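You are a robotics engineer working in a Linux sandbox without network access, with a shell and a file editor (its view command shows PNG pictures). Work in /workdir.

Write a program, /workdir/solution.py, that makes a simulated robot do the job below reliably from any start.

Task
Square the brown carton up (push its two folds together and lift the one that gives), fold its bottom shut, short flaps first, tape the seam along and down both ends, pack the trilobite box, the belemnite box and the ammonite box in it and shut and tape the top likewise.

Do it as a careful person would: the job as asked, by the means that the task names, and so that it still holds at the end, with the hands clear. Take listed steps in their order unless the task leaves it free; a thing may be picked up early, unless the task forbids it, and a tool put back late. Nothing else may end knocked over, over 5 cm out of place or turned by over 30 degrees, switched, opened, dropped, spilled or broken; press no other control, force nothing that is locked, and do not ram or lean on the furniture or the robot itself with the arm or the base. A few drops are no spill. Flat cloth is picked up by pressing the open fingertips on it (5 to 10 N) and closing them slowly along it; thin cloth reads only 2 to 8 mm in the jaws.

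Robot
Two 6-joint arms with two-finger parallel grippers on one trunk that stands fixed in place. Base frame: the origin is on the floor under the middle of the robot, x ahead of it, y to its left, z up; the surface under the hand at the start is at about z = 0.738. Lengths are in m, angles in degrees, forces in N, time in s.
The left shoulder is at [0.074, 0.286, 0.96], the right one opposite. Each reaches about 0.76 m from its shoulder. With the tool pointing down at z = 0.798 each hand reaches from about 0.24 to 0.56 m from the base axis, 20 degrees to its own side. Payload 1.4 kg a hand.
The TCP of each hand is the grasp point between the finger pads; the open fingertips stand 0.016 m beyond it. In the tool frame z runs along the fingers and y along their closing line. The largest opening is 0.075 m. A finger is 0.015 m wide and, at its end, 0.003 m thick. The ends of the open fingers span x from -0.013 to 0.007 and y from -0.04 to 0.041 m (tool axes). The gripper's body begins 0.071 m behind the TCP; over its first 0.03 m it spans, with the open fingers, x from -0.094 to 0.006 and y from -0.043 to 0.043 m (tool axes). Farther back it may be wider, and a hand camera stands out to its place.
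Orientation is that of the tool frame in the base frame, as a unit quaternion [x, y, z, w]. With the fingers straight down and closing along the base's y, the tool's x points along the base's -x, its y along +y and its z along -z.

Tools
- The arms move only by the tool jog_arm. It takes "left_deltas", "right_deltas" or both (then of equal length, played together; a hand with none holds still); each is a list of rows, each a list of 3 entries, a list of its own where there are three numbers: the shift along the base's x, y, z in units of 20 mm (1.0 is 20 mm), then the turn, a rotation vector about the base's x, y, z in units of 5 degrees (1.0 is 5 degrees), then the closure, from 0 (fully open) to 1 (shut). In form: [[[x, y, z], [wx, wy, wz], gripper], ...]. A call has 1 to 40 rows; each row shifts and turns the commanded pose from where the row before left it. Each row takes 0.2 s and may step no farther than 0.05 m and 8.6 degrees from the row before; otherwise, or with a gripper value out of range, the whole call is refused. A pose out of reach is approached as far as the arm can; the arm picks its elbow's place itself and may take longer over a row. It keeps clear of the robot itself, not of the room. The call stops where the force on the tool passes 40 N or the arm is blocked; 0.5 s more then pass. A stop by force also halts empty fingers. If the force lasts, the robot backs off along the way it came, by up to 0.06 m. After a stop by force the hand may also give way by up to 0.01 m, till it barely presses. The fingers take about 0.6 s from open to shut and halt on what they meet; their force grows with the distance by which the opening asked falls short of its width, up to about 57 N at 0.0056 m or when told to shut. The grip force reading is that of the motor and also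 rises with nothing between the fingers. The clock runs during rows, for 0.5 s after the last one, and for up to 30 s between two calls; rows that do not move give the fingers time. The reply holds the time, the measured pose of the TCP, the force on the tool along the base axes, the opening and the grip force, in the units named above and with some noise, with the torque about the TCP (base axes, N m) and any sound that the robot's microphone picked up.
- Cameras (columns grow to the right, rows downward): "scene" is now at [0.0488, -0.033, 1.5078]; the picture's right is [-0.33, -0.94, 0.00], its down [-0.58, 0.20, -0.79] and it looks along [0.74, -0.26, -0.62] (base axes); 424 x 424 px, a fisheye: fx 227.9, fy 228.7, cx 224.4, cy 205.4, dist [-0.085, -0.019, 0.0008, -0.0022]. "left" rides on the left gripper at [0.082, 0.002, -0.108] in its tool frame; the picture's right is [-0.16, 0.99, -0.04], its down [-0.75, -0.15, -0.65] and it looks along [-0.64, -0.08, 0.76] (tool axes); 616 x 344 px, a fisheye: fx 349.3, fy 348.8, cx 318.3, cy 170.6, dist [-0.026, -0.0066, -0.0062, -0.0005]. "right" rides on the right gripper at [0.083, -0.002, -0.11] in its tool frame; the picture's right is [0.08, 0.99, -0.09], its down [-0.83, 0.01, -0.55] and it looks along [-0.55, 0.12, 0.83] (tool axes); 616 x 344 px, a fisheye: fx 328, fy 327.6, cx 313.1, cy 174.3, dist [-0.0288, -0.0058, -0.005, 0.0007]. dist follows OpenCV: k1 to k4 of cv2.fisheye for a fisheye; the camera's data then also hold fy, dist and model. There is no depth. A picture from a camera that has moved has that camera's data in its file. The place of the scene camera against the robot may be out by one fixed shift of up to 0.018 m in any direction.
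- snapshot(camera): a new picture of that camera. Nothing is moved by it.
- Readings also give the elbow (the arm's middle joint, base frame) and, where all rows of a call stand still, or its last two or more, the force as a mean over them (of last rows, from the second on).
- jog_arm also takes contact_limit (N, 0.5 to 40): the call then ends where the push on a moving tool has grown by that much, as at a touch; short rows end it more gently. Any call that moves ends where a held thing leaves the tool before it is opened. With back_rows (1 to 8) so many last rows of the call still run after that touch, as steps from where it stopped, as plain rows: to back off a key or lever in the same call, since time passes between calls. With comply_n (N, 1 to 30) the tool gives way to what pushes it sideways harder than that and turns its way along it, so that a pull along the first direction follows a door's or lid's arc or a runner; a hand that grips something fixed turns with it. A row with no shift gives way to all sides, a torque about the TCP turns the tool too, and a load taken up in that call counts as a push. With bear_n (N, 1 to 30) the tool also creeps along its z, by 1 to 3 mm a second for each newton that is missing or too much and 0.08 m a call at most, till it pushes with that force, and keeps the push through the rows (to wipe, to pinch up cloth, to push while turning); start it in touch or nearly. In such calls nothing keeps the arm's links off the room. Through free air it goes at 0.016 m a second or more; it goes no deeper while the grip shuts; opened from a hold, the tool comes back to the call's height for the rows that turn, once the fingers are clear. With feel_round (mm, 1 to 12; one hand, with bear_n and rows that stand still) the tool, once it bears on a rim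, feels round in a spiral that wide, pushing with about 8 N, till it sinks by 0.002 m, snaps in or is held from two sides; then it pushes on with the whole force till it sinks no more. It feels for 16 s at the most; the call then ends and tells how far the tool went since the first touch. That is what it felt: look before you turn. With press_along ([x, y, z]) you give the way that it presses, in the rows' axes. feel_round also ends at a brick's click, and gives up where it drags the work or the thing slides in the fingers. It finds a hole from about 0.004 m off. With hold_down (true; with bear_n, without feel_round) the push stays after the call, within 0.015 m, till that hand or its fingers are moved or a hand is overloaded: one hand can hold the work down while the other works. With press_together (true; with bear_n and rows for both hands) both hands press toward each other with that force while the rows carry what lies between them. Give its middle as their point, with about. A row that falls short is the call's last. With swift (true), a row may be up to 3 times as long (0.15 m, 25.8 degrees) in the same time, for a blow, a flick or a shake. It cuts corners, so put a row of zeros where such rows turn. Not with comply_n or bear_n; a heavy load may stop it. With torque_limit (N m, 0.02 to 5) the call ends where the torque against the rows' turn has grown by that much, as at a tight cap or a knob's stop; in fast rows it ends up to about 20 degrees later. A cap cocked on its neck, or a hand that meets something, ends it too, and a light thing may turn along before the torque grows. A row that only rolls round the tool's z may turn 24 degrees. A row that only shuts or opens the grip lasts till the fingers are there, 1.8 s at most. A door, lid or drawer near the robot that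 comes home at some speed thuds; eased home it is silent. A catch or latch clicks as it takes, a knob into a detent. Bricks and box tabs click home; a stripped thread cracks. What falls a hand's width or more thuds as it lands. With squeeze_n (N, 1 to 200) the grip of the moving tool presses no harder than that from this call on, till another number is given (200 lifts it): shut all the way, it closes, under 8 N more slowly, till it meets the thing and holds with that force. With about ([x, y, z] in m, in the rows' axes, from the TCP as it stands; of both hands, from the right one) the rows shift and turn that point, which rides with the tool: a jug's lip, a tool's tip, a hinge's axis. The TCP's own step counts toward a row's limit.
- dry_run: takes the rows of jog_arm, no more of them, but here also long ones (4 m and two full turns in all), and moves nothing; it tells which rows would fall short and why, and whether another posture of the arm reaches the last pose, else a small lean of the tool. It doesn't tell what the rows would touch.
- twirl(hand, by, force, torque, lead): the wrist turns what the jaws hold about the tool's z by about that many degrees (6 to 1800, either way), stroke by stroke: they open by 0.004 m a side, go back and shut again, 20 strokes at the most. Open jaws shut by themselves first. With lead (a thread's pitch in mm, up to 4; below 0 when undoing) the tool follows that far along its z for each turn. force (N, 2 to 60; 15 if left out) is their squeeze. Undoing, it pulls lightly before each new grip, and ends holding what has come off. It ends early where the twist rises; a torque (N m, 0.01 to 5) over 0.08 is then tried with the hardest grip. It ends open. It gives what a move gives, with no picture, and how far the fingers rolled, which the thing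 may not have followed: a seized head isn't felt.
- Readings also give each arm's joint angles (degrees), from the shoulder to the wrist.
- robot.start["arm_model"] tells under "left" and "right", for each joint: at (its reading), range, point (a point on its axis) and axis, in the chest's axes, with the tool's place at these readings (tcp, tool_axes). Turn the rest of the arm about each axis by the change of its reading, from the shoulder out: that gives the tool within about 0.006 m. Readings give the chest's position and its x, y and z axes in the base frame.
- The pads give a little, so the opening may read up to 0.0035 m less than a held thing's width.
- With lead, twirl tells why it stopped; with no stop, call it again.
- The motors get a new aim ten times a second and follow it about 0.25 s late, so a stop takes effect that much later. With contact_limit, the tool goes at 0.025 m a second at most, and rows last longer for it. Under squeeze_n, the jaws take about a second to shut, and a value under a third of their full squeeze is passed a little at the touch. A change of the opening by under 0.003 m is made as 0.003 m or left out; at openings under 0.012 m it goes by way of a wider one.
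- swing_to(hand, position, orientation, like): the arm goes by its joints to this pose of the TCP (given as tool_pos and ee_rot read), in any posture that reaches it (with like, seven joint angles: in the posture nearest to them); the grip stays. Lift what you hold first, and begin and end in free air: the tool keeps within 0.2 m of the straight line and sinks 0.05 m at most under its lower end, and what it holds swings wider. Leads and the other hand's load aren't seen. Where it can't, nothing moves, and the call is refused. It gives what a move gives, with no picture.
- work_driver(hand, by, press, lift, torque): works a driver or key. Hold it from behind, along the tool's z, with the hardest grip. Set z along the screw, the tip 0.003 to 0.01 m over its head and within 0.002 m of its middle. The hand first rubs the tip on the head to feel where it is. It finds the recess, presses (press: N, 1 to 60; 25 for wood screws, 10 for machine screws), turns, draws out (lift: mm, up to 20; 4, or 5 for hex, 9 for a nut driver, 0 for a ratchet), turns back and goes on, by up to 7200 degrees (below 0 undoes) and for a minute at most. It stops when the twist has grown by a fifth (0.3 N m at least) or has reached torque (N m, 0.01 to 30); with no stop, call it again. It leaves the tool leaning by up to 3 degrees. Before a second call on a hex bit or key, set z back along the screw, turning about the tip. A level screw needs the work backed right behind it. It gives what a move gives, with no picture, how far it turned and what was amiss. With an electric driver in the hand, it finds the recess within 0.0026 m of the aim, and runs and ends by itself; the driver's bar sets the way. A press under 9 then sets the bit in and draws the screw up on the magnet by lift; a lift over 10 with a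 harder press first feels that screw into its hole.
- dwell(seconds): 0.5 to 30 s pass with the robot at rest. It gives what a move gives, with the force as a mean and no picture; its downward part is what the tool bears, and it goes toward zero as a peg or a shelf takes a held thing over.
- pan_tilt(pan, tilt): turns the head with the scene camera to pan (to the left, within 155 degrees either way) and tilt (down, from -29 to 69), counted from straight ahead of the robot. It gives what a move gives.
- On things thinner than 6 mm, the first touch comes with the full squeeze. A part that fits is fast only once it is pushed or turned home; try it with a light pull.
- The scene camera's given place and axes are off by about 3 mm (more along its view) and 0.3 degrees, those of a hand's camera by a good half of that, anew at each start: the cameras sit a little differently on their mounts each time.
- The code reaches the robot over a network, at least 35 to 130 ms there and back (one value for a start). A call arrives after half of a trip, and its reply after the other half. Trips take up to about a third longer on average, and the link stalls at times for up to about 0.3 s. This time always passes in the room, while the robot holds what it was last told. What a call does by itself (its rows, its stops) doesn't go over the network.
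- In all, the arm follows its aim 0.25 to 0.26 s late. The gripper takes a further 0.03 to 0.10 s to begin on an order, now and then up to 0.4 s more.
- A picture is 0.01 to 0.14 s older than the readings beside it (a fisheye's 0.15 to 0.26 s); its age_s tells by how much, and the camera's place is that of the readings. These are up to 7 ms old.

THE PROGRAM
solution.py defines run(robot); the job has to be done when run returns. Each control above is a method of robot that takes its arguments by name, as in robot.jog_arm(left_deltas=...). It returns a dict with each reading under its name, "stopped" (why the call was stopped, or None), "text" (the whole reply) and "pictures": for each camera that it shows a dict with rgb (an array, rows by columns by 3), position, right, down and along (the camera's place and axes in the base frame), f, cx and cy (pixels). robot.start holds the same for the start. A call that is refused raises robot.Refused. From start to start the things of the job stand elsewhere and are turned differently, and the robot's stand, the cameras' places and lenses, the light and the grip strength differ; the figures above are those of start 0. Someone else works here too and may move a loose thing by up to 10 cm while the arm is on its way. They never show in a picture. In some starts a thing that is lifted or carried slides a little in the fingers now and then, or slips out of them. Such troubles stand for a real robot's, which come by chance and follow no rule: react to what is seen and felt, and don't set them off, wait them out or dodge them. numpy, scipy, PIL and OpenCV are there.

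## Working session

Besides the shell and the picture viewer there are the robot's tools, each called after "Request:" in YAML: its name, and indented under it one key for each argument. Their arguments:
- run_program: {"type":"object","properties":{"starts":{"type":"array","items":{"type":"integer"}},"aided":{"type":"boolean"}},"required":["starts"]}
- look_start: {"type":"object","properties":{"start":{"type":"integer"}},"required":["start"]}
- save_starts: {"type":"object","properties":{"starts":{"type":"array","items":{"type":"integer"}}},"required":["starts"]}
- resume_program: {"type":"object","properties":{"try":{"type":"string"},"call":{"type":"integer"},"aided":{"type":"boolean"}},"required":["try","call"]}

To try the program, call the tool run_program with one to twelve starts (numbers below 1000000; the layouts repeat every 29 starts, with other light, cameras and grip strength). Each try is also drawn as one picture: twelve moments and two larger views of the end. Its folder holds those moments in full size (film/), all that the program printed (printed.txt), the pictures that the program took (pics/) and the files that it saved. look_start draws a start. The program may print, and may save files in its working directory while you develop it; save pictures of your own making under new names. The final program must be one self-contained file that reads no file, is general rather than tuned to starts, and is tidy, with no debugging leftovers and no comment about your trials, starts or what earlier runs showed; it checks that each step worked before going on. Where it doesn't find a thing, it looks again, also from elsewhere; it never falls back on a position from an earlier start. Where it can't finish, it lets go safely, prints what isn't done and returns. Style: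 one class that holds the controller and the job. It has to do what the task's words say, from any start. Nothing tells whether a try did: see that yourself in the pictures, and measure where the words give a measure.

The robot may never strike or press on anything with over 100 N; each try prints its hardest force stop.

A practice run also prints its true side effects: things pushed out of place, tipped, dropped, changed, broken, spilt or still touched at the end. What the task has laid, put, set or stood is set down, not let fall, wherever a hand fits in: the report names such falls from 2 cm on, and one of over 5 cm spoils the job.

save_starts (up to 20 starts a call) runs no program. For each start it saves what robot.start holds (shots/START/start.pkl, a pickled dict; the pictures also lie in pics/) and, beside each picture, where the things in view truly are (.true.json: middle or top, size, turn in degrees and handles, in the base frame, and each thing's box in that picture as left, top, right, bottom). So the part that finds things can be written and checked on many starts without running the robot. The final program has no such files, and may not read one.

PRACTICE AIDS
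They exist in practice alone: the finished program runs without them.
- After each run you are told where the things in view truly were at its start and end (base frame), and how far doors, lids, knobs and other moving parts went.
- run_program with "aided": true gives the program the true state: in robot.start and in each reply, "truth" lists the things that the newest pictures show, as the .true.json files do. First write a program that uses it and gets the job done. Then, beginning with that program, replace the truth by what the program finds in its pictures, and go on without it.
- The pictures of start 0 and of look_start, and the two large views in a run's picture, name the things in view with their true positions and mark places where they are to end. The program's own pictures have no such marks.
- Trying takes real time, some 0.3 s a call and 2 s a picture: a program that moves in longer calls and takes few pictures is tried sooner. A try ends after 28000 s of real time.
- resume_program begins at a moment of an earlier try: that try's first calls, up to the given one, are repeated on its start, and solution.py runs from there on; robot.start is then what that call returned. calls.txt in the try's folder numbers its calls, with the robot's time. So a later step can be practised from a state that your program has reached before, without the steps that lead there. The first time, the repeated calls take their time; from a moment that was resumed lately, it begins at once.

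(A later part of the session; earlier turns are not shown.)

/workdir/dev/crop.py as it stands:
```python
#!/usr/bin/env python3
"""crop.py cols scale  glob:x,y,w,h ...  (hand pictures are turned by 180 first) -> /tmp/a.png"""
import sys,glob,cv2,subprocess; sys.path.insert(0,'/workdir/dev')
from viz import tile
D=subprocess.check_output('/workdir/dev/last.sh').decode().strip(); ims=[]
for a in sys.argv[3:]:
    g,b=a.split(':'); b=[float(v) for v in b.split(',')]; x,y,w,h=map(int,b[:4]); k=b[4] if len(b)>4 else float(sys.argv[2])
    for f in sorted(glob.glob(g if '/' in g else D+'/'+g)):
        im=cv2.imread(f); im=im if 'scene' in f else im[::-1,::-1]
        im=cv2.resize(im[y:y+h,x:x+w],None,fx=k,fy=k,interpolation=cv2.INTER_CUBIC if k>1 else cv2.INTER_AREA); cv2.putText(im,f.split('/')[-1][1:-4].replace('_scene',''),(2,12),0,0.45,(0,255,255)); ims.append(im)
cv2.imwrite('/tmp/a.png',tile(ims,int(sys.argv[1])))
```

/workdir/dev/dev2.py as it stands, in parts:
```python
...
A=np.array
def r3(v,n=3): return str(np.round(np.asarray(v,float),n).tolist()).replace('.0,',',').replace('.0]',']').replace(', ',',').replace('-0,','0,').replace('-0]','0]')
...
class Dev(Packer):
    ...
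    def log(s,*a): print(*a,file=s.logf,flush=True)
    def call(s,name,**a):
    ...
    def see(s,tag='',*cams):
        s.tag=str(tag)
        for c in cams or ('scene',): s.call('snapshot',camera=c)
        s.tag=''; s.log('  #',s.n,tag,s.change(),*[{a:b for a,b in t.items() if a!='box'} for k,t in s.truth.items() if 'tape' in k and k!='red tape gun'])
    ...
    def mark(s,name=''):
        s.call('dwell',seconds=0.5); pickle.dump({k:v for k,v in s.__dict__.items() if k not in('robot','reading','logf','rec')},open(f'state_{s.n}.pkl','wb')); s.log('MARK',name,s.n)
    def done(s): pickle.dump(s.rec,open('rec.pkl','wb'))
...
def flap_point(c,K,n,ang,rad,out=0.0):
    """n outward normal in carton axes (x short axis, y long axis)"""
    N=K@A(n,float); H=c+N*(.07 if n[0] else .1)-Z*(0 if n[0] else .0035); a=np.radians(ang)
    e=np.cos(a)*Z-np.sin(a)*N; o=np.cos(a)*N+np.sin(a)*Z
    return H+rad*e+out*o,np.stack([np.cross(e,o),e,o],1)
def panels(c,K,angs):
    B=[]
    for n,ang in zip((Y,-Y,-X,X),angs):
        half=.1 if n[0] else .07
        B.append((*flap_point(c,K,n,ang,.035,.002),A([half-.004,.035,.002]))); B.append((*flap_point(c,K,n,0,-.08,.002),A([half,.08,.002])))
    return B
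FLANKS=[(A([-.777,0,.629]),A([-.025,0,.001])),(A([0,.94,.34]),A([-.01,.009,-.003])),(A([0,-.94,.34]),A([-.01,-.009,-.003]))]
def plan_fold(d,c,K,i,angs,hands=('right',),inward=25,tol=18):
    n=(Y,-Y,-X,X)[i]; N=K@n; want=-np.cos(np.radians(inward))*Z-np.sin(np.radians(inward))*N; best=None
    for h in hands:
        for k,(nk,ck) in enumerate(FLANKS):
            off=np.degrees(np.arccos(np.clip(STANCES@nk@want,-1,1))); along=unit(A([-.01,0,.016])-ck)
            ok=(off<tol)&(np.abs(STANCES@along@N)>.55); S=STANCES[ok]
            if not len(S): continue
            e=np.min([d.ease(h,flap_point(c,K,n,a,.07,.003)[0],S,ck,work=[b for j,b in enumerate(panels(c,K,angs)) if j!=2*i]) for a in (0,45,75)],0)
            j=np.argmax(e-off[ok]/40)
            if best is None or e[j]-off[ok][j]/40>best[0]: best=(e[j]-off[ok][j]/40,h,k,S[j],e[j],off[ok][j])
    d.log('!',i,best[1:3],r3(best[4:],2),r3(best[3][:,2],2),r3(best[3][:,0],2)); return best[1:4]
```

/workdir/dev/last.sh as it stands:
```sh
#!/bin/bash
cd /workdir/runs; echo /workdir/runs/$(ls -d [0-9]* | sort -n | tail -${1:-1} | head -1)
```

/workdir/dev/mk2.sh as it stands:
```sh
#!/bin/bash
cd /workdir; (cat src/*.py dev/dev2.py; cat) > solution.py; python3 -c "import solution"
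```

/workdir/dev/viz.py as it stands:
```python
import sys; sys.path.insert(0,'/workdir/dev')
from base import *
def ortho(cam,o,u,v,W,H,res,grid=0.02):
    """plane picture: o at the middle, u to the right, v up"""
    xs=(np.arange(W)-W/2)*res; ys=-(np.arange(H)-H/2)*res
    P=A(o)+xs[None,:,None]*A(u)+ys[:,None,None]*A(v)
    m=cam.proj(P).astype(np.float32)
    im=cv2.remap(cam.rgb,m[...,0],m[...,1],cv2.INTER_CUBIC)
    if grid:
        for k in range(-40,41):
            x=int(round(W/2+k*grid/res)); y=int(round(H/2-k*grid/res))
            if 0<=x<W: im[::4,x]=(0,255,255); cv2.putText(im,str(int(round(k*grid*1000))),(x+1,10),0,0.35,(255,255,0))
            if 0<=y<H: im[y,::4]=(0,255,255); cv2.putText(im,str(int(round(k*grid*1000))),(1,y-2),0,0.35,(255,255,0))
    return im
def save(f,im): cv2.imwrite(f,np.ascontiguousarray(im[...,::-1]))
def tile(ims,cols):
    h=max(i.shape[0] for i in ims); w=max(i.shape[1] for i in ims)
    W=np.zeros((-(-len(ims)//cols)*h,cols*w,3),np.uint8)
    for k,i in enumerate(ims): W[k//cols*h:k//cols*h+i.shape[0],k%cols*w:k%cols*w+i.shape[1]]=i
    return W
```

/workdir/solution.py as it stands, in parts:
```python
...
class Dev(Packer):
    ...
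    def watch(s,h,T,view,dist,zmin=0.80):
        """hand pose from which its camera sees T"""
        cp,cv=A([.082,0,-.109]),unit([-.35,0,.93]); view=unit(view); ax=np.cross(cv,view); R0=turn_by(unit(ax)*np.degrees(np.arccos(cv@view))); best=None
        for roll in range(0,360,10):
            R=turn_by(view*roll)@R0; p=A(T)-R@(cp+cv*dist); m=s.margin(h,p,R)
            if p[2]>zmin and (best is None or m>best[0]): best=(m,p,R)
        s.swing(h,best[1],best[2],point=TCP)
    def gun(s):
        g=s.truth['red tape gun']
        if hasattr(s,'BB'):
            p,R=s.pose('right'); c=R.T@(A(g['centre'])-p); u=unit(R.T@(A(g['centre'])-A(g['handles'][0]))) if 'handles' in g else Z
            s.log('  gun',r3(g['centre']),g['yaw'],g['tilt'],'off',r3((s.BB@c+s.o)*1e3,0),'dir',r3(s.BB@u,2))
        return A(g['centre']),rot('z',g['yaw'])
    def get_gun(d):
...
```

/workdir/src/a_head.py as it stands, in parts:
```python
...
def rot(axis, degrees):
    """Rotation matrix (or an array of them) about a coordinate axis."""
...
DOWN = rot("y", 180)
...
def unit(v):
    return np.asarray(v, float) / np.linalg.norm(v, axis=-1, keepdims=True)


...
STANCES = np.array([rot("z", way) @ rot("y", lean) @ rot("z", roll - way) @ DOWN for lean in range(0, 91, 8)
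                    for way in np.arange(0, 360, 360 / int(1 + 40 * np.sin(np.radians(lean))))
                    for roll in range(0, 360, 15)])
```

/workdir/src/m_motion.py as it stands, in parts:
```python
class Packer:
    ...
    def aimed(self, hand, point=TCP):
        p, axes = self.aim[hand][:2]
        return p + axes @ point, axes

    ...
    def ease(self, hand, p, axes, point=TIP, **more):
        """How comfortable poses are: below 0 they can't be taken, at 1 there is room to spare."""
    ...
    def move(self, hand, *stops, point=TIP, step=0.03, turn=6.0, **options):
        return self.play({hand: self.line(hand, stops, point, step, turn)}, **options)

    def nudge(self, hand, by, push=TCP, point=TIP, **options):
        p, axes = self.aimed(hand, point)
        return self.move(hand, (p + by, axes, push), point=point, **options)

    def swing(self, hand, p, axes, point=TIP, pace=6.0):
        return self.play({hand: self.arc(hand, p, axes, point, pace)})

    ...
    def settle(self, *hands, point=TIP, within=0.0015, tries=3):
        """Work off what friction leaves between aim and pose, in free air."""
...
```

Request:
resume_program:
  try: "032_start17"
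  call: 75
  aided: true

```text
start 17: the program ran to its end; ended at 109 s after 24 calls; force stops 0; side effects: none; picture: runs/036_start17/film.png
truly, at the start (base frame, m): brown carton middle [0.4, -0.171, 0.749], turned -100.0 degrees; trilobite box middle [0.297, 0.035, 0.773], turned 91.0 degrees; brown carton inside top [0.361, -0.163, 0.821], turned -100.0 degrees; belemnite box middle [0.461, 0.043, 0.773], turned -99.0 degrees; ammonite box middle [0.377, 0.035, 0.773], turned 169.0 degrees; brown carton front bottom flap middle [0.32, -0.156, 0.749], turned to 0.0 degrees (shut 90.0, open 0.0); brown carton left bottom flap middle [0.329, -0.127, 0.755], turned to 0.0 degrees (shut 90.0, open 0.0); brown carton back bottom flap middle [0.295, -0.294, 0.758], turned to 0.0 degrees (shut 90.0, open 0.0); brown carton left wall middle [0.405, -0.141, 0.755], turned to 2.0 degrees (shut 90.0, open 0.0); brown carton back wall middle [0.375, -0.308, 0.758], turned to 178.0 degrees (shut 90.0, open 0.0); brown carton front top flap middle [0.48, -0.185, 0.749], turned to 0.0 degrees (shut 90.0, open 0.0); brown carton left top flap middle [0.481, -0.155, 0.755], turned to 0.0 degrees (shut 90.0, open 0.0); brown carton back top flap middle [0.455, -0.323, 0.758], turned to 0.0 degrees (shut 90.0, open 0.0); loan board middle [0.377, 0.035, 0.753], turned 90.0 degrees; carton leaflet middle [0.721, -0.25, 0.88], turned -82.0 degrees; red tape gun middle [0.407, -0.552, 0.776], turned -6.0 degrees
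truly, at the end (base frame, m): brown carton middle [0.43, -0.185, 0.864], turned -93.0 degrees; trilobite box middle [0.297, 0.035, 0.773], turned 91.0 degrees; brown carton inside top [0.501, -0.189, 0.903], turned -93.0 degrees; belemnite box middle [0.461, 0.043, 0.773], turned -99.0 degrees; ammonite box middle [0.377, 0.035, 0.773], turned 169.0 degrees; brown carton right bottom flap middle [0.497, -0.259, 0.924], turned to 58.8 degrees (shut 90.0, open 0.0); brown carton front bottom flap middle [0.43, -0.185, 0.945], turned to -0.1 degrees (shut 90.0, open 0.0); brown carton back bottom flap middle [0.573, -0.191, 0.945], turned to 0.0 degrees (shut 90.0, open 0.0); brown carton left bottom flap middle [0.506, -0.117, 0.924], turned to 58.4 degrees (shut 90.0, open 0.0); brown carton right wall middle [0.496, -0.29, 0.864], turned to 90.8 degrees (shut 90.0, open 0.0); brown carton back wall middle [0.573, -0.191, 0.864], turned to 89.2 degrees (shut 90.0, open 0.0); brown carton left wall middle [0.508, -0.086, 0.864], turned to 90.8 degrees (shut 90.0, open 0.0); brown carton front top flap middle [0.431, -0.185, 0.783], turned to 1.7 degrees (shut 90.0, open 0.0); brown carton back top flap middle [0.573, -0.191, 0.783], turned to 0.9 degrees (shut 90.0, open 0.0); loan board middle [0.377, 0.035, 0.753], turned 90.0 degrees; brown carton left top flap middle [0.508, -0.087, 0.786], turned to 1.3 degrees (shut 90.0, open 0.0)
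truly, parts that move: brown carton front bottom flap turns from 90 (shut) to 0 (open) degrees: 0 at the start, -0.1 to 0 on the way, -0.1 at the end; brown carton left bottom flap turns from 90 (shut) to 0 (open) degrees: 0 at the start, 0 to 114.4 on the way, 58.4 at the end; brown carton back bottom flap turns from 90 (shut) to 0 (open) degrees: 0 at the start, 0 to 0 on the way, 0 at the end; brown carton left wall turns from 90 (shut) to 0 (open) degrees: 2 at the start, 2 to 91.9 on the way, 90.8 at the end; brown carton back wall turns from 90 (shut) to 0 (open) degrees: 178 at the start, 88.1 to 178 on the way, 89.2 at the end; brown carton front top flap turns from 90 (shut) to 0 (open) degrees: 0 at the start, 0 to 4.7 on the way, 1.7 at the end; brown carton left top flap turns from 90 (shut) to 0 (open) degrees: 0 at the start, 0 to 1.3 on the way, 1.3 at the end; brown carton back top flap turns from 90 (shut) to 0 (open) degrees: 0 at the start, 0 to 1.6 on the way, 0.9 at the end
```

```bash
cd /workdir; dev/lg | sed 's/NEAR {[^}]*}//' | grep -v '^!' | grep -v '^  # [0-9]* [a-z0-9]* $'; python3 dev/crop.py 5 1.4 'v*right*:100,0,420,344,.6' 'v*scene*:140,90,150,150' 
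```

```text
76 t78 l [351,86,1022] e[1,2,4] F[3,-2,2] w0 | r [393,-378,1007] e[43,-25,-11] F[0,0,-2] w0 MARGIN-11 
77 t84 r [502,-95,1020] e[-1,0,-1] F[-6,-2,-2] w0 MARGIN-11 
78 t85 r [500,-93,981] e[-3,-1,-3] F[6,1,2] w0 
80 t87 r [498,-128,964] e[-4,-6,-8] F[3,1,9] w0  lbf=23
  # 81 22  lbf=24
82 t89 r [495,-161,935] e[-6,-1,-3] F[0,-1,4] w0  lbf=62
84 t91 r [494,-150,880] e[-7,-2,-14] F[0,0,5] w0  lbf=114
86 t93 r [504,-146,1027] e[3,2,2] F[-6,0,-2] w0  C=[433,-187,864,-93,90] lbf=58
88 t98 r [498,-296,1016] e[-1,1,-5] F[5,2,1] w0 
89 t100 r [495,-301,978] e[-3,-1,-6] F[4,3,1] w0 
91 t102 r [498,-264,962] e[-2,7,-10] F[-4,-3,7] w0  ftf=0 btf=2 rbf=26
93 t104 r [501,-235,937] e[-1,-2,-2] F[-2,-2,6] w0  ftf=1 rbf=58
95 t106 r [500,-246,892] e[-2,-3,-2] F[0,-2,7] w0  C=[428,-187,864,-93,90] lbf=64 lw=92 ftf=5 rbf=115
97 t108 r [505,-246,1029] e[3,-2,5] F[-5,-3,-1] w0  C=[430,-185,864,-93,90] lbf=58 lw=91 ftf=2 rbf=59
MARK  99
```

View /tmp/a.png

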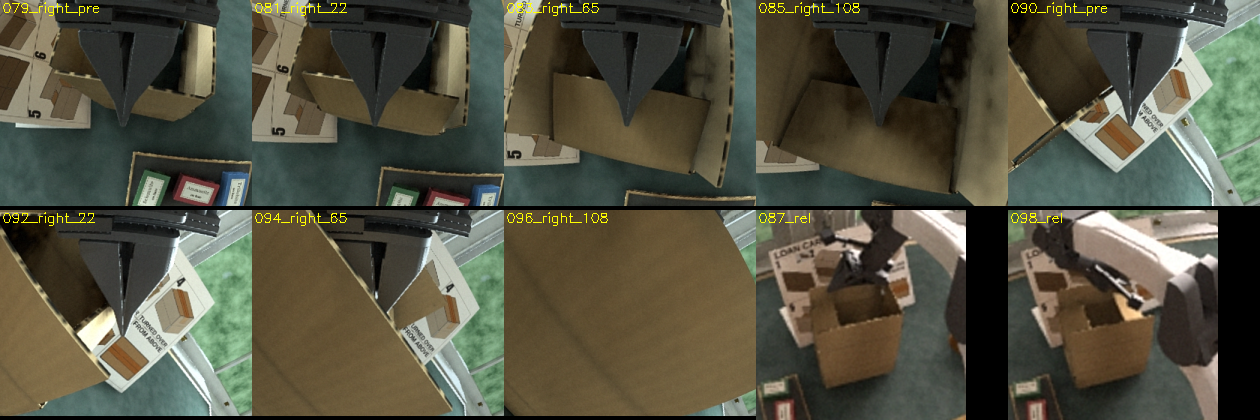

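```bash
cd /workdir
dev/mk2.sh <<'EOF'
def run(robot):
    d=Dev(robot,'036',99); l,r='left','right'; d.strict=False; h=r
    c,K=d.top(); n=Y; N=K@n
    R=K@rot('y',-8)@rot('x',12)@rot('z',-85)@DOWN; tip=A([.002,0,.016])
    P=lambda a:flap_point(c,K,n,a,.052,.004)[0]
    d.swing(h,P(75)+.1*Z,R,tip)
    for top,t in ((108,25),(132,0),(132,25)):
        d.move(h,(P(75)+.02*Z,R),*[(P(a),R,-4*Z) for a in range(78,top+1,6)],point=tip,step=.015)
        if t: d.call('dwell',seconds=t)
        d.see(top,h)
        d.move(h,(P(90),R),(P(75)+.04*Z,R),point=tip,step=.015); d.see('rel',h); d.call('dwell',seconds=5); d.see('rel5',h)
    d.nudge(h,.06*Z); d.mark(); d.done()
EOF
python3 dev/fake.py 036 99
```

```text
(no output)
```

Request:
resume_program:
  try: "036_start17"
  call: 99
  aided: true

```text
start 17: the program ran to its end; ended at 201 s after 23 calls; force stops 0; side effects: none; picture: runs/037_start17/film.png
truly, at the start (base frame, m): brown carton middle [0.4, -0.171, 0.749], turned -100.0 degrees; trilobite box middle [0.297, 0.035, 0.773], turned 91.0 degrees; brown carton inside top [0.361, -0.163, 0.821], turned -100.0 degrees; belemnite box middle [0.461, 0.043, 0.773], turned -99.0 degrees; ammonite box middle [0.377, 0.035, 0.773], turned 169.0 degrees; brown carton front bottom flap middle [0.32, -0.156, 0.749], turned to 0.0 degrees (shut 90.0, open 0.0); brown carton left bottom flap middle [0.329, -0.127, 0.755], turned to 0.0 degrees (shut 90.0, open 0.0); brown carton back bottom flap middle [0.295, -0.294, 0.758], turned to 0.0 degrees (shut 90.0, open 0.0); brown carton left wall middle [0.405, -0.141, 0.755], turned to 2.0 degrees (shut 90.0, open 0.0); brown carton back wall middle [0.375, -0.308, 0.758], turned to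 178.0 degrees (shut 90.0, open 0.0); brown carton front top flap middle [0.48, -0.185, 0.749], turned to 0.0 degrees (shut 90.0, open 0.0); brown carton left top flap middle [0.481, -0.155, 0.755], turned to 0.0 degrees (shut 90.0, open 0.0); brown carton back top flap middle [0.455, -0.323, 0.758], turned to 0.0 degrees (shut 90.0, open 0.0); loan board middle [0.377, 0.035, 0.753], turned 90.0 degrees; carton leaflet middle [0.721, -0.25, 0.88], turned -82.0 degrees; red tape gun middle [0.407, -0.552, 0.776], turned -6.0 degrees
truly, at the end (base frame, m): brown carton middle [0.444, -0.165, 0.864], turned -96.0 degrees; trilobite box middle [0.297, 0.035, 0.773], turned 91.0 degrees; brown carton inside top [0.516, -0.172, 0.903], turned -96.0 degrees; belemnite box middle [0.461, 0.043, 0.773], turned -99.0 degrees; ammonite box middle [0.377, 0.035, 0.773], turned 169.0 degrees; brown carton front bottom flap middle [0.445, -0.165, 0.945], turned to 0.8 degrees (shut 90.0, open 0.0); brown carton left bottom flap middle [0.521, -0.106, 0.922], turned to 63.3 degrees (shut 90.0, open 0.0); brown carton back bottom flap middle [0.586, -0.186, 0.945], turned to 0.0 degrees (shut 90.0, open 0.0); brown carton right bottom flap middle [0.51, -0.247, 0.924], turned to 58.7 degrees (shut 90.0, open 0.0); brown carton left wall middle [0.526, -0.074, 0.864], turned to 87.3 degrees (shut 90.0, open 0.0); brown carton back wall middle [0.586, -0.186, 0.864], turned to 92.7 degrees (shut 90.0, open 0.0); brown carton right wall middle [0.505, -0.277, 0.864], turned to 87.3 degrees (shut 90.0, open 0.0); brown carton left top flap middle [0.525, -0.075, 0.786], turned to 1.3 degrees (shut 90.0, open 0.0); brown carton front top flap middle [0.444, -0.165, 0.783], turned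 to -0.4 degrees (shut 90.0, open 0.0); brown carton back top flap middle [0.586, -0.186, 0.783], turned to 1.1 degrees (shut 90.0, open 0.0); brown carton right top flap middle [0.505, -0.277, 0.786], turned to 0.0 degrees (shut 90.0, open 0.0)
truly, parts that move: brown carton front bottom flap turns from 90 (shut) to 0 (open) degrees: 0 at the start, -0.1 to 0.8 on the way, 0.8 at the end; brown carton left bottom flap turns from 90 (shut) to 0 (open) degrees: 0 at the start, 0 to 123.8 on the way, 63.3 at the end; brown carton back bottom flap turns from 90 (shut) to 0 (open) degrees: 0 at the start, 0 to 0 on the way, 0 at the end; brown carton left wall turns from 90 (shut) to 0 (open) degrees: 2 at the start, 2 to 91.9 on the way, 87.3 at the end; brown carton back wall turns from 90 (shut) to 0 (open) degrees: 178 at the start, 88.1 to 178 on the way, 92.7 at the end; brown carton front top flap turns from 90 (shut) to 0 (open) degrees: 0 at the start, -0.4 to 4.7 on the way, -0.4 at the end; brown carton left top flap turns from 90 (shut) to 0 (open) degrees: 0 at the start, 0 to 1.3 on the way, 1.3 at the end; brown carton back top flap turns from 90 (shut) to 0 (open) degrees: 0 at the start, 0 to 1.1 on the way, 1.1 at the end
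```

```bash
cd /workdir; dev/lg | sed 's/NEAR {[^}]*}//' | grep -v '^!' | grep -v '^  # [0-9]* [a-z0-9]* $'
```

```text
100 t114 r [504,-139,1021] e[0,-2,-2] F[2,2,-1] w0 
101 t118 r [495,-144,887] e[-9,-5,-7] F[0,1,5] w0  C=[431,-179,864,-93,90] lbf=108 lw=89 ftf=1 rbf=70
  # 103 108  btf=1
104 t145 r [507,-137,963] e[2,0,0] F[-2,-1,-1] w0  C=[438,-171,864,-95,90] lbf=62 rbf=59
108 t154 r [497,-135,867] e[-7,-5,-7] F[1,-1,4] w0  C=[438,-170,864,-95,90] lbf=124 lw=87 rbf=88
110 t156 r [507,-137,966] e[2,0,2] F[-3,-2,-1] w0  C=[443,-165,864,-96,90] lbf=67 rbf=59
114 t165 r [496,-141,901] e[-9,-12,27] F[0,-8,22] w0  C=[443,-166,864,-96,90] fbf=1
  # 116 132  C=[444,-166,864,-96,90] ftf=0
117 t193 r [506,-136,969] e[2,1,6] F[-4,-1,-2] w0  C=[444,-165,864,-96,90] lbf=63
121 t200 r [514,-140,1030] e[9,3,8] F[-6,-1,-2] w0 
MARK  122
```

```bash
cd /workdir
python3 - <<'EOF'
s=open('/workdir/dev/dev2.py').read()
i=s.index('def plan_fold')
s=s[:i]+'''def plan_fold(d,c,K,i,angs,hands=('right',),inward=25,tol=18,offs=(0,),upto=(0,45,75)):
    n=(Y,-Y,-X,X)[i]; N=K@n; want=-np.cos(np.radians(inward))*Z-np.sin(np.radians(inward))*N; best=None
    for h in hands:
      for o in offs:
        for k,(nk,ck) in enumerate(FLANKS):
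            off=np.degrees(np.arccos(np.clip(STANCES@nk@want,-1,1))); along=unit(A([-.01,0,.016])-ck)
            ok=(off<tol)&(np.abs(STANCES@along@N)>.55); S=STANCES[ok]; O=o*K[:,int(i>1)]
            if not len(S): continue
            e=np.min([d.ease(h,flap_point(c,K,n,a,.07,.003)[0]+O,S,ck,other=None if a<50 else False,work=[b for j,b in enumerate(panels(c,K,angs)) if j!=2*i]) for a in upto],0)
            j=np.argmax(e-off[ok]/40)
            if best is None or e[j]-off[ok][j]/40>best[0]: best=(e[j]-off[ok][j]/40,h,k,S[j],O,e[j],off[ok][j],o)
    d.log('!',i,best[1:3],r3(best[5:],2),r3(best[3][:,2],2),r3(best[3][:,0],2)); return best[1:5]
'''
open('/workdir/dev/dev2.py','w').write(s)
EOF
dev/mk2.sh <<'EOF'
def run(robot):
    d=Dev(robot,'036',99); l,r='left','right'; d.strict=False
    c,K=d.top()
    _,k,R,_=plan_fold(d,c,K,0,[0,90,0,0]); tip=A([-.012,0,.016])
    P=lambda a:flap_point(c,K,Y,a,.052,.004)[0]-.012*K[:,0]
    d.swing(r,P(58)+.09*Z,R,tip); d.move(r,(P(58)+.015*Z,R),*[(P(a),R,-(a-50)/10*Z) for a in range(64,107,6)],point=tip,step=.015); d.see('shorts','scene',r)
    h,k,R,O=plan_fold(d,c,K,3,[90,90,0,0],(l,),15,25,(.04,.06,.08),(0,38,85)); ck=FLANKS[k][1]; N=K@X
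    P=lambda a:flap_point(c,K,X,a,.07,.003)[0]+O
    d.swing(h,P(0)+.045*Z+.03*Y,R,ck); d.move(h,(P(0)+.008*Z+.003*N,R),point=ck,step=.01); d.see('pre',h)
    d.move(h,*[(P(a),R,-10*Z-1.5*N) for a in (8,15,22,30,38)],point=ck); d.see(38,'scene',h)
    d.nudge(r,.1*Z,step=.015); d.nudge(r,[-.06,-.15,.02]); d.see('out')
    d.move(h,*[(P(a),R,-7*Z) for a in range(45,91,7)],point=ck); d.see(90,'scene',h)
    d.move(h,*[(P(a),R) for a in range(80,35,-10)],(P(40)+.05*Z,R),point=ck); d.see('rel')
    d.mark()
    c,K=d.top(); h,k,R,O=plan_fold(d,c,K,2,[90,90,0,45],(l,),5,25,(0,.04),(0,38,85)); ck=FLANKS[k][1]; N=K@-X
    P=lambda a:flap_point(c,K,-X,a,.07,.003)[0]+O
    d.swing(h,P(0)+.045*Z,R,ck); d.move(h,(P(0)+.008*Z+.003*N,R),point=ck,step=.01)
    d.move(h,*[(P(a),R,-10*Z-1.5*N) for a in (8,15,22,30,38)],*[(P(a),R,-7*Z) for a in range(45,91,7)],point=ck); d.see(90,'scene',h)
    d.move(h,*[(P(a),R) for a in range(80,35,-10)],(P(40)+.05*Z,R),point=ck); d.see('rel')
    d.mark(); d.done()
EOF
python3 dev/fake.py 036 99
```

```text
! 0 ('right', 2) [0.51,4.78,0] [0.5,0.55,-0.67] [-0.82,0.55,-0.15]
! 3 ('left', 1) [0.43,3.33,0.08] [0.61,-0.56,-0.56] [-0.57,-0.8,0.18]
! 2 ('left', 2) [0.63,18.03,0] [0.61,-0.56,-0.56] [0.69,0.72,0.04]
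```

```bash
cd /workdir; sed -i "s/_,k,R,_=plan_fold(d,c,K,0,\[0,90,0,0\]); tip/R=K@rot('y',-3)@rot('x',32)@rot('z',-90)@DOWN; tip/" solution.py; python3 dev/fake.py 036 99
```

```text
! 3 ('left', 1) [0.31,3.55,0.08] [0.45,-0.78,-0.44] [-0.78,-0.58,0.23]
111 t108 r [435,-287,1015] w0 q[-19,24,75,85,58,71] MARGIN-0
! 2 ('left', 2) [0.63,18.03,0] [0.61,-0.56,-0.56] [0.69,0.72,0.04]
```

Request:
resume_program:
  try: "036_start17"
  call: 99
  aided: true

```text
start 17: the program ran to its end; ended at 154 s after 27 calls; force stops 0; side effects: none; picture: runs/038_start17/film.png
truly, at the start (base frame, m): brown carton middle [0.4, -0.171, 0.749], turned -100.0 degrees; trilobite box middle [0.297, 0.035, 0.773], turned 91.0 degrees; brown carton inside top [0.361, -0.163, 0.821], turned -100.0 degrees; belemnite box middle [0.461, 0.043, 0.773], turned -99.0 degrees; ammonite box middle [0.377, 0.035, 0.773], turned 169.0 degrees; brown carton front bottom flap middle [0.32, -0.156, 0.749], turned to 0.0 degrees (shut 90.0, open 0.0); brown carton left bottom flap middle [0.329, -0.127, 0.755], turned to 0.0 degrees (shut 90.0, open 0.0); brown carton back bottom flap middle [0.295, -0.294, 0.758], turned to 0.0 degrees (shut 90.0, open 0.0); brown carton left wall middle [0.405, -0.141, 0.755], turned to 2.0 degrees (shut 90.0, open 0.0); brown carton back wall middle [0.375, -0.308, 0.758], turned to 178.0 degrees (shut 90.0, open 0.0); brown carton front top flap middle [0.48, -0.185, 0.749], turned to 0.0 degrees (shut 90.0, open 0.0); brown carton left top flap middle [0.481, -0.155, 0.755], turned to 0.0 degrees (shut 90.0, open 0.0); brown carton back top flap middle [0.455, -0.323, 0.758], turned to 0.0 degrees (shut 90.0, open 0.0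); loan board middle [0.377, 0.035, 0.753], turned 90.0 degrees; carton leaflet middle [0.721, -0.25, 0.88], turned -82.0 degrees; red tape gun middle [0.407, -0.552, 0.776], turned -6.0 degrees
truly, at the end (base frame, m): brown carton middle [0.434, -0.191, 0.864], turned -88.0 degrees; trilobite box middle [0.297, 0.035, 0.773], turned 91.0 degrees; brown carton inside top [0.505, -0.188, 0.903], turned -88.0 degrees; belemnite box middle [0.461, 0.043, 0.773], turned -99.0 degrees; ammonite box middle [0.377, 0.035, 0.773], turned 169.0 degrees; brown carton front bottom flap middle [0.459, -0.19, 0.934], turned to 46.2 degrees (shut 90.0, open 0.0); brown carton back bottom flap middle [0.552, -0.187, 0.935], turned to 44.8 degrees (shut 90.0, open 0.0); brown carton left bottom flap middle [0.503, -0.122, 0.908], turned to 86.5 degrees (shut 90.0, open 0.0); brown carton right bottom flap middle [0.508, -0.255, 0.908], turned to 86.4 degrees (shut 90.0, open 0.0); brown carton back wall middle [0.577, -0.186, 0.864], turned to 90.3 degrees (shut 90.0, open 0.0); brown carton right wall middle [0.51, -0.29, 0.864], turned to 89.7 degrees (shut 90.0, open 0.0); brown carton left wall middle [0.502, -0.087, 0.864], turned to 89.7 degrees (shut 90.0, open 0.0); brown carton front top flap middle [0.434, -0.191, 0.783], turned to -0.1 degrees (shut 90.0, open 0.0); brown carton back top flap middle [0.576, -0.186, 0.783], turned to 1.5 degrees (shut 90.0, open 0.0); brown carton left top flap middle [0.502, -0.087, 0.786], turned to 1.3 degrees (shut 90.0, open 0.0); brown carton right top flap middle [0.509, -0.29, 0.786], turned to 0.0 degrees (shut 90.0, open 0.0)
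truly, parts that move: brown carton front bottom flap turns from 90 (shut) to 0 (open) degrees: 0 at the start, -1.3 to 90.3 on the way, 46.2 at the end; brown carton left bottom flap turns from 90 (shut) to 0 (open) degrees: 0 at the start, 0 to 110.2 on the way, 86.5 at the end; brown carton back bottom flap turns from 90 (shut) to 0 (open) degrees: 0 at the start, 0 to 90.3 on the way, 44.8 at the end; brown carton left wall turns from 90 (shut) to 0 (open) degrees: 2 at the start, 2 to 90.8 on the way, 89.7 at the end; brown carton back wall turns from 90 (shut) to 0 (open) degrees: 178 at the start, 89.2 to 178 on the way, 90.3 at the end; brown carton front top flap turns from 90 (shut) to 0 (open) degrees: 0 at the start, -1 to 2.4 on the way, -0.1 at the end; brown carton left top flap turns from 90 (shut) to 0 (open) degrees: 0 at the start, 0 to 1.3 on the way, 1.3 at the end; brown carton back top flap turns from 90 (shut) to 0 (open) degrees: 0 at the start, -0.4 to 4.4 on the way, 1.5 at the end
```

```bash
cd /workdir; dev/lg | sed 's/NEAR {[^}]*}//' | grep -v '^!' | grep -v '^  # [0-9]* [a-z0-9]* $'; python3 dev/crop.py 7 1.2 'v*scene*:140,90,150,150' 
```

```text
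100 t115 r [493,-133,1022] e[0,-3,-5] F[5,2,2] w0  btf=1
101 t118 r [487,-143,887] e[-5,-5,-8] F[0,1,6] w0  lbf=106 rbf=92
104 t122 l [576,-82,1023] e[-3,0,-2] F[-8,4,-3] w0  lbf=107
105 t124 l [578,-113,985] e[-4,-1,-2] F[-8,4,-1] w0 
107 t126 l [528,-109,952] e[-7,0,-14] F[4,-1,10] w0  C=[432,-185,864,-93,90] lbf=110 bbf=49 lw=90 ftf=0 btf=2 rbf=96
  # 109 38  C=[433,-185,864,-93,90]
110 t128 r [493,-131,999] e[1,0,-1] F[-1,0,-2] w0  C=[436,-185,865,-89,90] fbf=-1 lbf=88 bbf=73 lw=89 ftf=2 btf=1 rbf=89
111 t130 r [437,-285,1016] e[4,-4,-4] F[-3,1,-2] w0 MARGIN-0  bbf=74
113 t133 l [510,-104,912] e[4,4,-4] F[0,2,9] w0  C=[432,-184,864,-89,90] lbf=90 bbf=90 btf=0 rbf=90
116 t135 l [537,-108,1011] e[4,2,-4] F[-1,0,-2] w0  C=[427,-188,864,-88,90] lbf=85 bbf=45 rbf=87
MARK  118
119 t145 l [425,-191,1017] e[-1,-1,-8] F[1,0,-2] w0 
120 t146 l [423,-188,985] e[0,2,-2] F[0,1,1] w0 
121 t150 l [497,-183,908] e[-2,4,-8] F[-2,1,9] w0  C=[428,-185,864,-88,90] fbf=90 lbf=90 lw=90 ftf=-1 btf=4 rbf=90
  # 123 90  C=[428,-186,864,-88,90]
124 t153 l [475,-191,1017] e[4,-3,2] F[-1,1,-1] w0  C=[434,-191,864,-88,90] fbf=46 lbf=87 ftf=0 btf=2 rbf=86
MARK  126
```

View /tmp/a.png

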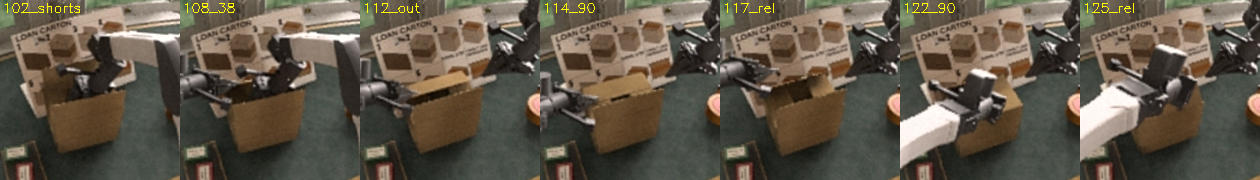

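```bash
cd /workdir
cp solution.py dev/exp038.py
dev/mk2.sh <<'EOF'
def run(robot):
    d=Dev(robot,'038',126); l,r='left','right'; d.strict=False
    c,K=d.top()
    RH=K@rot('x',-50)@rot('z',-90)@DOWN; tip=A([-.008,0,.016]); d.closure[l]=.15
    d.swing(l,c+.07*K[:,1]+.1*Z,RH,tip)
    d.closure[r]=0; d.call('pan_tilt',pan=-35,tilt=58); d.see()
    g,G=d.gun(); d.watch(r,g+G@[.12,-.03,0],[.1,0,-1],.17); d.see('head',r); d.watch(r,g+G@[.14,-.04,0],[.1,.7,-.7],.17); d.see('head',r)
    d.nudge(r,.1*Z-.1*X)
    d.get_gun(); d.mark()
    d.call('pan_tilt',pan=-20,tilt=58)
    d.move(l,(c+.07*K[:,1]+.05*Z,RH),(c+.07*K[:,1]+.004*Z,RH,-18*Z),point=tip,step=.006); d.see('held','scene',l)
    d.mark(); d.done()
EOF
python3 dev/fake.py 038 126
```

```text
127 t153 l [455,-84,907] w64 q[32,63,28,73,49,-41] MARGIN-14
130 t153 r [488,-626,804] w75 q[-50,64,53,55,65,91]  NEAR {'r:red tape gun': -13}
133 t153 r [478,-561,749] w75 q[-36,79,28,85,68,-116] MARGIN-13  NEAR {'r:red tape gun': -22}
135 t153 r [391,-575,907] w75 q[-45,42,60,85,70,-116] MARGIN-14
139 t153 r [339,-559,762] w75 q[-44,37,107,24,82,-37]  NEAR {'r:red tape gun': -35}
143 t153 r [372,-624,745] w0 q[-47,51,80,46,78,-92]  NEAR {'r:red tape gun': -12}
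.148 t153 r [356,-553,844] w60 q[-49,22,111,39,86,116] MARGIN-21
149 t153 r [351,-548,761] w60 q[-49,34,116,25,86,116] MARGIN-21  NEAR {'r:red tape gun': -35}
.151 t153 r [376,-559,903] w0 q[-49,16,102,48,82,116] MARGIN-21
155 t153 l [450,-44,764] w64 q[32,70,43,63,60,-41] MARGIN-14
```

Request:
resume_program:
  try: "038_start17"
  call: 126
  aided: true

```text
start 17: the program ran to its end; ended at 216 s after 37 calls; force stops 0; side effects: loan back is still touched; loan gun is still touched; loan left bottom is still touched; loan back bottom is still touched; picture: runs/039_start17/film.png
truly, at the start (base frame, m): brown carton middle [0.4, -0.171, 0.749], turned -100.0 degrees; trilobite box middle [0.297, 0.035, 0.773], turned 91.0 degrees; brown carton inside top [0.361, -0.163, 0.821], turned -100.0 degrees; belemnite box middle [0.461, 0.043, 0.773], turned -99.0 degrees; ammonite box middle [0.377, 0.035, 0.773], turned 169.0 degrees; brown carton front bottom flap middle [0.32, -0.156, 0.749], turned to 0.0 degrees (shut 90.0, open 0.0); brown carton left bottom flap middle [0.329, -0.127, 0.755], turned to 0.0 degrees (shut 90.0, open 0.0); brown carton back bottom flap middle [0.295, -0.294, 0.758], turned to 0.0 degrees (shut 90.0, open 0.0); brown carton left wall middle [0.405, -0.141, 0.755], turned to 2.0 degrees (shut 90.0, open 0.0); brown carton back wall middle [0.375, -0.308, 0.758], turned to 178.0 degrees (shut 90.0, open 0.0); brown carton front top flap middle [0.48, -0.185, 0.749], turned to 0.0 degrees (shut 90.0, open 0.0); brown carton left top flap middle [0.481, -0.155, 0.755], turned to 0.0 degrees (shut 90.0, open 0.0); brown carton back top flap middle [0.455, -0.323, 0.758], turned to 0.0 degrees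 (shut 90.0, open 0.0); loan board middle [0.377, 0.035, 0.753], turned 90.0 degrees; carton leaflet middle [0.721, -0.25, 0.88], turned -82.0 degrees; red tape gun middle [0.407, -0.552, 0.776], turned -6.0 degrees
truly, at the end (base frame, m): brown carton middle [0.397, -0.146, 0.864], turned -84.0 degrees; trilobite box middle [0.297, 0.035, 0.773], turned 91.0 degrees; belemnite box middle [0.461, 0.043, 0.773], turned -99.0 degrees; ammonite box middle [0.377, 0.035, 0.773], turned 169.0 degrees; brown carton left bottom flap middle [0.461, -0.062, 0.879], turned to 136.7 degrees (shut 90.0, open 0.0); brown carton left wall middle [0.458, -0.038, 0.863], turned to 89.3 degrees (shut 90.0, open 0.0); brown carton back wall middle [0.54, -0.132, 0.862], turned to 90.6 degrees (shut 90.0, open 0.0); red tape gun middle [0.471, -0.587, 0.897], turned 46.0 degrees; brown carton back bottom flap middle [0.51, -0.135, 0.926], turned to 60.4 degrees (shut 90.0, open 0.0); brown carton left top flap middle [0.457, -0.039, 0.785], turned to 1.1 degrees (shut 90.0, open 0.0); brown carton back top flap middle [0.53, -0.133, 0.782], turned to 14.3 degrees (shut 90.0, open 0.0); brown carton front bottom flap middle [0.424, -0.143, 0.934], turned to 46.0 degrees (shut 90.0, open 0.0); brown carton right bottom flap middle [0.477, -0.205, 0.906], turned to 87.9 degrees (shut 90.0, open 0.0); brown carton front top flap middle [0.397, -0.146, 0.783], turned to 0.9 degrees (shut 90.0, open 0.0); loan board middle [0.377, 0.035, 0.753], turned 90.0 degrees; polishing cloth middle [0.545, -0.822, 0.775], its own corners [[0.529, -0.808, 0.748], [0.57, -0.914, 0.756], [0.567, -0.762, 0.8], [0.563, -0.703, 0.748]], 19% lying open
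truly, parts that move: brown carton front bottom flap turns from 90 (shut) to 0 (open) degrees: 0 at the start, -1.3 to 90.3 on the way, 46 at the end; brown carton left bottom flap turns from 90 (shut) to 0 (open) degrees: 0 at the start, 0 to 136.7 on the way, 136.7 at the end; brown carton back bottom flap turns from 90 (shut) to 0 (open) degrees: 0 at the start, 0 to 90.3 on the way, 60.4 at the end; brown carton left wall turns from 90 (shut) to 0 (open) degrees: 2 at the start, 2 to 90.8 on the way, 89.3 at the end; brown carton back wall turns from 90 (shut) to 0 (open) degrees: 178 at the start, 89.2 to 178 on the way, 90.6 at the end; brown carton front top flap turns from 90 (shut) to 0 (open) degrees: 0 at the start, -1 to 2.4 on the way, 0.9 at the end; brown carton left top flap turns from 90 (shut) to 0 (open) degrees: 0 at the start, 0 to 1.3 on the way, 1.1 at the end; brown carton back top flap turns from 90 (shut) to 0 (open) degrees: 0 at the start, -0.4 to 14.3 on the way, 14.3 at the end
```

```bash
cd /workdir; dev/lg | sed 's/NEAR {[^}]*}//' | grep -v '^[!.]' | grep -v '^  # [0-9]* [a-z0-9]* $'; python3 dev/crop.py 2 1 'v*head*:0,0,616,344' 'v*left*:0,0,616,344'  'v*scene_held*:100,60,300,172,2'
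```

```text
127 t158 l [471,-92,935] e[-12,13,-62] F[-4,1,2] w64 MARGIN-14  C=[402,-191,864,-73,90] fbf=47 bbf=49 ftf=1 btf=0 rbf=87
130 t162 r [490,-615,820] e[0,4,9] F[-5,5,4] w75  
133 t172 r [498,-603,812] e[7,-33,-6] F[-4,-2,16] w75 MARGIN-13   C=[401,-191,864,-72,90] bbf=48
135 t174 r [395,-575,901] e[3,-15,-4] F[4,-4,2] w75 MARGIN-14 
139 t180 r [427,-608,772] e[-3,0,1] F[-1,0,2] w75  
140 t181 r [429,-609,772] e[-1,0,1] F[-3,1,2] w75  
141 t182 r [431,-609,769] e[1,0,-2] F[1,-1,1] w75  
142 t183 r [429,-607,770] e[-1,1,-1] F[2,-4,-1] w75  
143 t184 r [429,-606,770] e[-1,3,-1] F[3,-3,0] w22  
146 t190 r [443,-641,751] e[-21,18,-5] F[2,-1,17] w22 MARGIN-13  
147 t191 r [431,-632,752] e[-33,28,-4] F[0,0,18] w59 MARGIN-13  
148 t192 r [436,-640,776] e[-27,20,-69] F[1,0,-1] w60 MARGIN-13  
151 t202 r [448,-629,772] e[-3,-2,1] F[0,0,1] w60  
152 t203 r [449,-625,768] e[-1,2,-3] F[3,-7,1] w60  
153 t203 r [453,-630,773] e[3,-2,2] F[-2,0,-1] w60  
154 t204 r [450,-626,771] e[0,2,0] F[-3,4,0] w60  
155 t205 r [450,-625,771] e[-1,3,0] F[-1,2,1] w22  
  gun [0.465,-0.583,0.777] 46.0 0 off [-3,0,3] dir [0.98,0.21,0.01]
  gun [0.472,-0.587,0.897] 46.0 2 off [-4,4,-3] dir [0.98,0.2,0]
MARK  158
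160 t215 l [499,-91,865] e[-4,27,-48] F[1,0,18] w63 MARGIN-14  C=[397,-146,864,-84,91] fbf=46 lbf=137 bbf=60 lw=89 btf=14 rbf=88
MARK  163
```

View /tmp/a.png

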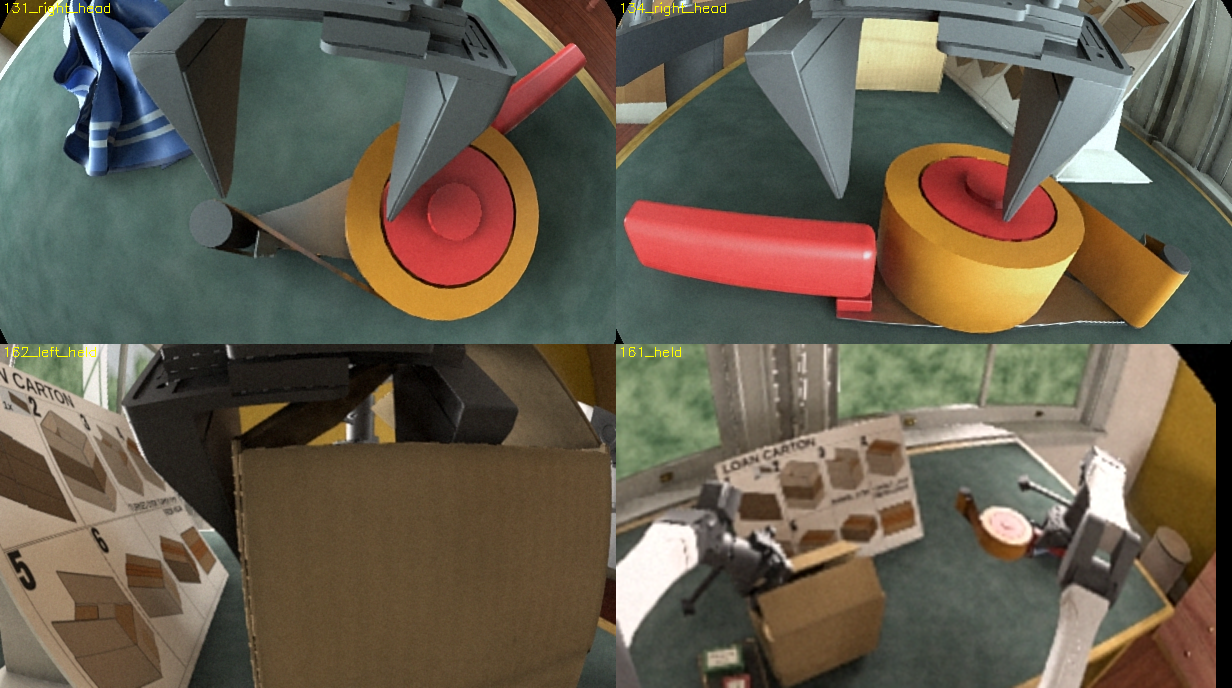

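```bash
cd /workdir; dev/mk2.sh <<'EOF'
def run(robot):
    d=Dev(robot,'038',126); l,r='left','right'
    c,K=d.top()
    RH=K@rot('z',20)@rot('x',-55)@rot('z',-90)@DOWN; tip=A([0,0,.016]); d.closure[l]=.12
    d.move(l,(c+.07*K[:,1]+.11*Z,d.aimed(l)[1]),(c+.07*K[:,1]+.11*Z,RH),point=tip)
    d.closure[r]=0
    d.get_gun(); d.mark()
    d.call('pan_tilt',pan=-20,tilt=58)
    d.move(l,(c+.07*K[:,1]+.055*Z,RH),point=tip,step=.01); d.settle(l)
    d.move(l,(c+.07*K[:,1]+.004*Z,RH,-18*Z),point=tip,step=.006); d.see('held','scene',l)
    d.mark(); d.done()
EOF
python3 dev/fake.py 038 126 | grep ' l '
```

```text
(no output)
```

Request:
resume_program:
  try: "038_start17"
  call: 126
  aided: true

```text
start 17: the program ran to its end; ended at 204 s after 32 calls; force stops 0; side effects: loan back bottom is still touched; loan front bottom is still touched; loan gun is still touched; picture: runs/040_start17/film.png
truly, at the start (base frame, m): brown carton middle [0.4, -0.171, 0.749], turned -100.0 degrees; trilobite box middle [0.297, 0.035, 0.773], turned 91.0 degrees; brown carton inside top [0.361, -0.163, 0.821], turned -100.0 degrees; belemnite box middle [0.461, 0.043, 0.773], turned -99.0 degrees; ammonite box middle [0.377, 0.035, 0.773], turned 169.0 degrees; brown carton front bottom flap middle [0.32, -0.156, 0.749], turned to 0.0 degrees (shut 90.0, open 0.0); brown carton left bottom flap middle [0.329, -0.127, 0.755], turned to 0.0 degrees (shut 90.0, open 0.0); brown carton back bottom flap middle [0.295, -0.294, 0.758], turned to 0.0 degrees (shut 90.0, open 0.0); brown carton left wall middle [0.405, -0.141, 0.755], turned to 2.0 degrees (shut 90.0, open 0.0); brown carton back wall middle [0.375, -0.308, 0.758], turned to 178.0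 degrees (shut 90.0, open 0.0); brown carton front top flap middle [0.48, -0.185, 0.749], turned to 0.0 degrees (shut 90.0, open 0.0); brown carton left top flap middle [0.481, -0.155, 0.755], turned to 0.0 degrees (shut 90.0, open 0.0); brown carton back top flap middle [0.455, -0.323, 0.758], turned to 0.0 degrees (shut 90.0, open 0.0); loan board middle [0.377, 0.035, 0.753], turned 90.0 degrees; carton leaflet middle [0.721, -0.25, 0.88], turned -82.0 degrees; red tape gun middle [0.407, -0.552, 0.776], turned -6.0 degrees
truly, at the end (base frame, m): brown carton middle [0.436, -0.19, 0.864], turned -89.0 degrees; trilobite box middle [0.297, 0.035, 0.773], turned 91.0 degrees; brown carton inside top [0.507, -0.188, 0.903], turned -89.0 degrees; belemnite box middle [0.461, 0.043, 0.773], turned -99.0 degrees; ammonite box middle [0.377, 0.035, 0.773], turned 169.0 degrees; brown carton left bottom flap middle [0.506, -0.122, 0.906], turned to 90.0 degrees (shut 90.0, open 0.0); brown carton left wall middle [0.505, -0.086, 0.864], turned to 89.9 degrees (shut 90.0, open 0.0); red tape gun middle [0.407, -0.57, 0.89], turned 47.0 degrees; brown carton front bottom flap middle [0.471, -0.189, 0.909], turned to 90.3 degrees (shut 90.0, open 0.0); brown carton back bottom flap middle [0.544, -0.187, 0.911], turned to 88.1 degrees (shut 90.0, open 0.0); brown carton back wall middle [0.579, -0.186, 0.864], turned to 90.1 degrees (shut 90.0, open 0.0); brown carton left top flap middle [0.505, -0.087, 0.786], turned to 1.3 degrees (shut 90.0, open 0.0); brown carton front top flap middle [0.436, -0.19, 0.783], turned to 0.1 degrees (shut 90.0, open 0.0); loan board middle [0.377, 0.035, 0.753], turned 90.0 degrees; carton leaflet middle [0.721, -0.25, 0.88], turned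 -82.0 degrees; polishing cloth middle [0.545, -0.822, 0.775], its own corners [[0.529, -0.808, 0.748], [0.57, -0.914, 0.756], [0.567, -0.762, 0.8], [0.563, -0.703, 0.748]], 19% lying open
truly, parts that move: brown carton front bottom flap turns from 90 (shut) to 0 (open) degrees: 0 at the start, 0 to 90.3 on the way, 90.3 at the end; brown carton left bottom flap turns from 90 (shut) to 0 (open) degrees: 0 at the start, 0 to 90 on the way, 90 at the end; brown carton back bottom flap turns from 90 (shut) to 0 (open) degrees: 0 at the start, 0 to 88.1 on the way, 88.1 at the end; brown carton left wall turns from 90 (shut) to 0 (open) degrees: 2 at the start, 2 to 89.9 on the way, 89.9 at the end; brown carton back wall turns from 90 (shut) to 0 (open) degrees: 178 at the start, 90.1 to 178 on the way, 90.1 at the end; brown carton front top flap turns from 90 (shut) to 0 (open) degrees: 0 at the start, -0.1 to 0.1 on the way, 0.1 at the end; brown carton left top flap turns from 90 (shut) to 0 (open) degrees: 0 at the start, 0 to 1.3 on the way, 1.3 at the end; brown carton back top flap turns from 90 (shut) to 0 (open) degrees: 0 at the start, 0 to 1.5 on the way, 1.5 at the end
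```

```bash
cd /workdir; dev/lg | sed 's/NEAR {[^}]*}//' | grep -v '^[!.]' | grep -v '^  # [0-9]* [a-z0-9]* $' | tail -8; python3 dev/crop.py 2 .8  'v*left*:0,0,616,344'  'v*scene_held*:100,60,300,172,1.6'
```

```text
  gun [0.407,-0.571,0.89] 47.0 1 off [-1,1,-3] dir [0.98,0.21,0]
MARK  149
151 t198 l [503,-117,960] e[0,2,-5] F[6,-4,2] w66  fbf=47
152 t199 l [501,-119,960] e[-2,-1,-4] F[2,-1,-1] w66 
153 t200 l [503,-119,961] e[0,0,-3] F[0,1,-2] w66 
154 t200 l [505,-118,963] e[1,0,-2] F[1,0,-2] w66  C=[435,-191,864,-88,90]
155 t203 l [499,-119,906] e[-4,-1,-8] F[0,-1,22] w66  C=[436,-190,864,-89,90] fbf=90 lbf=90 bbf=88 rbf=90
MARK  158
```

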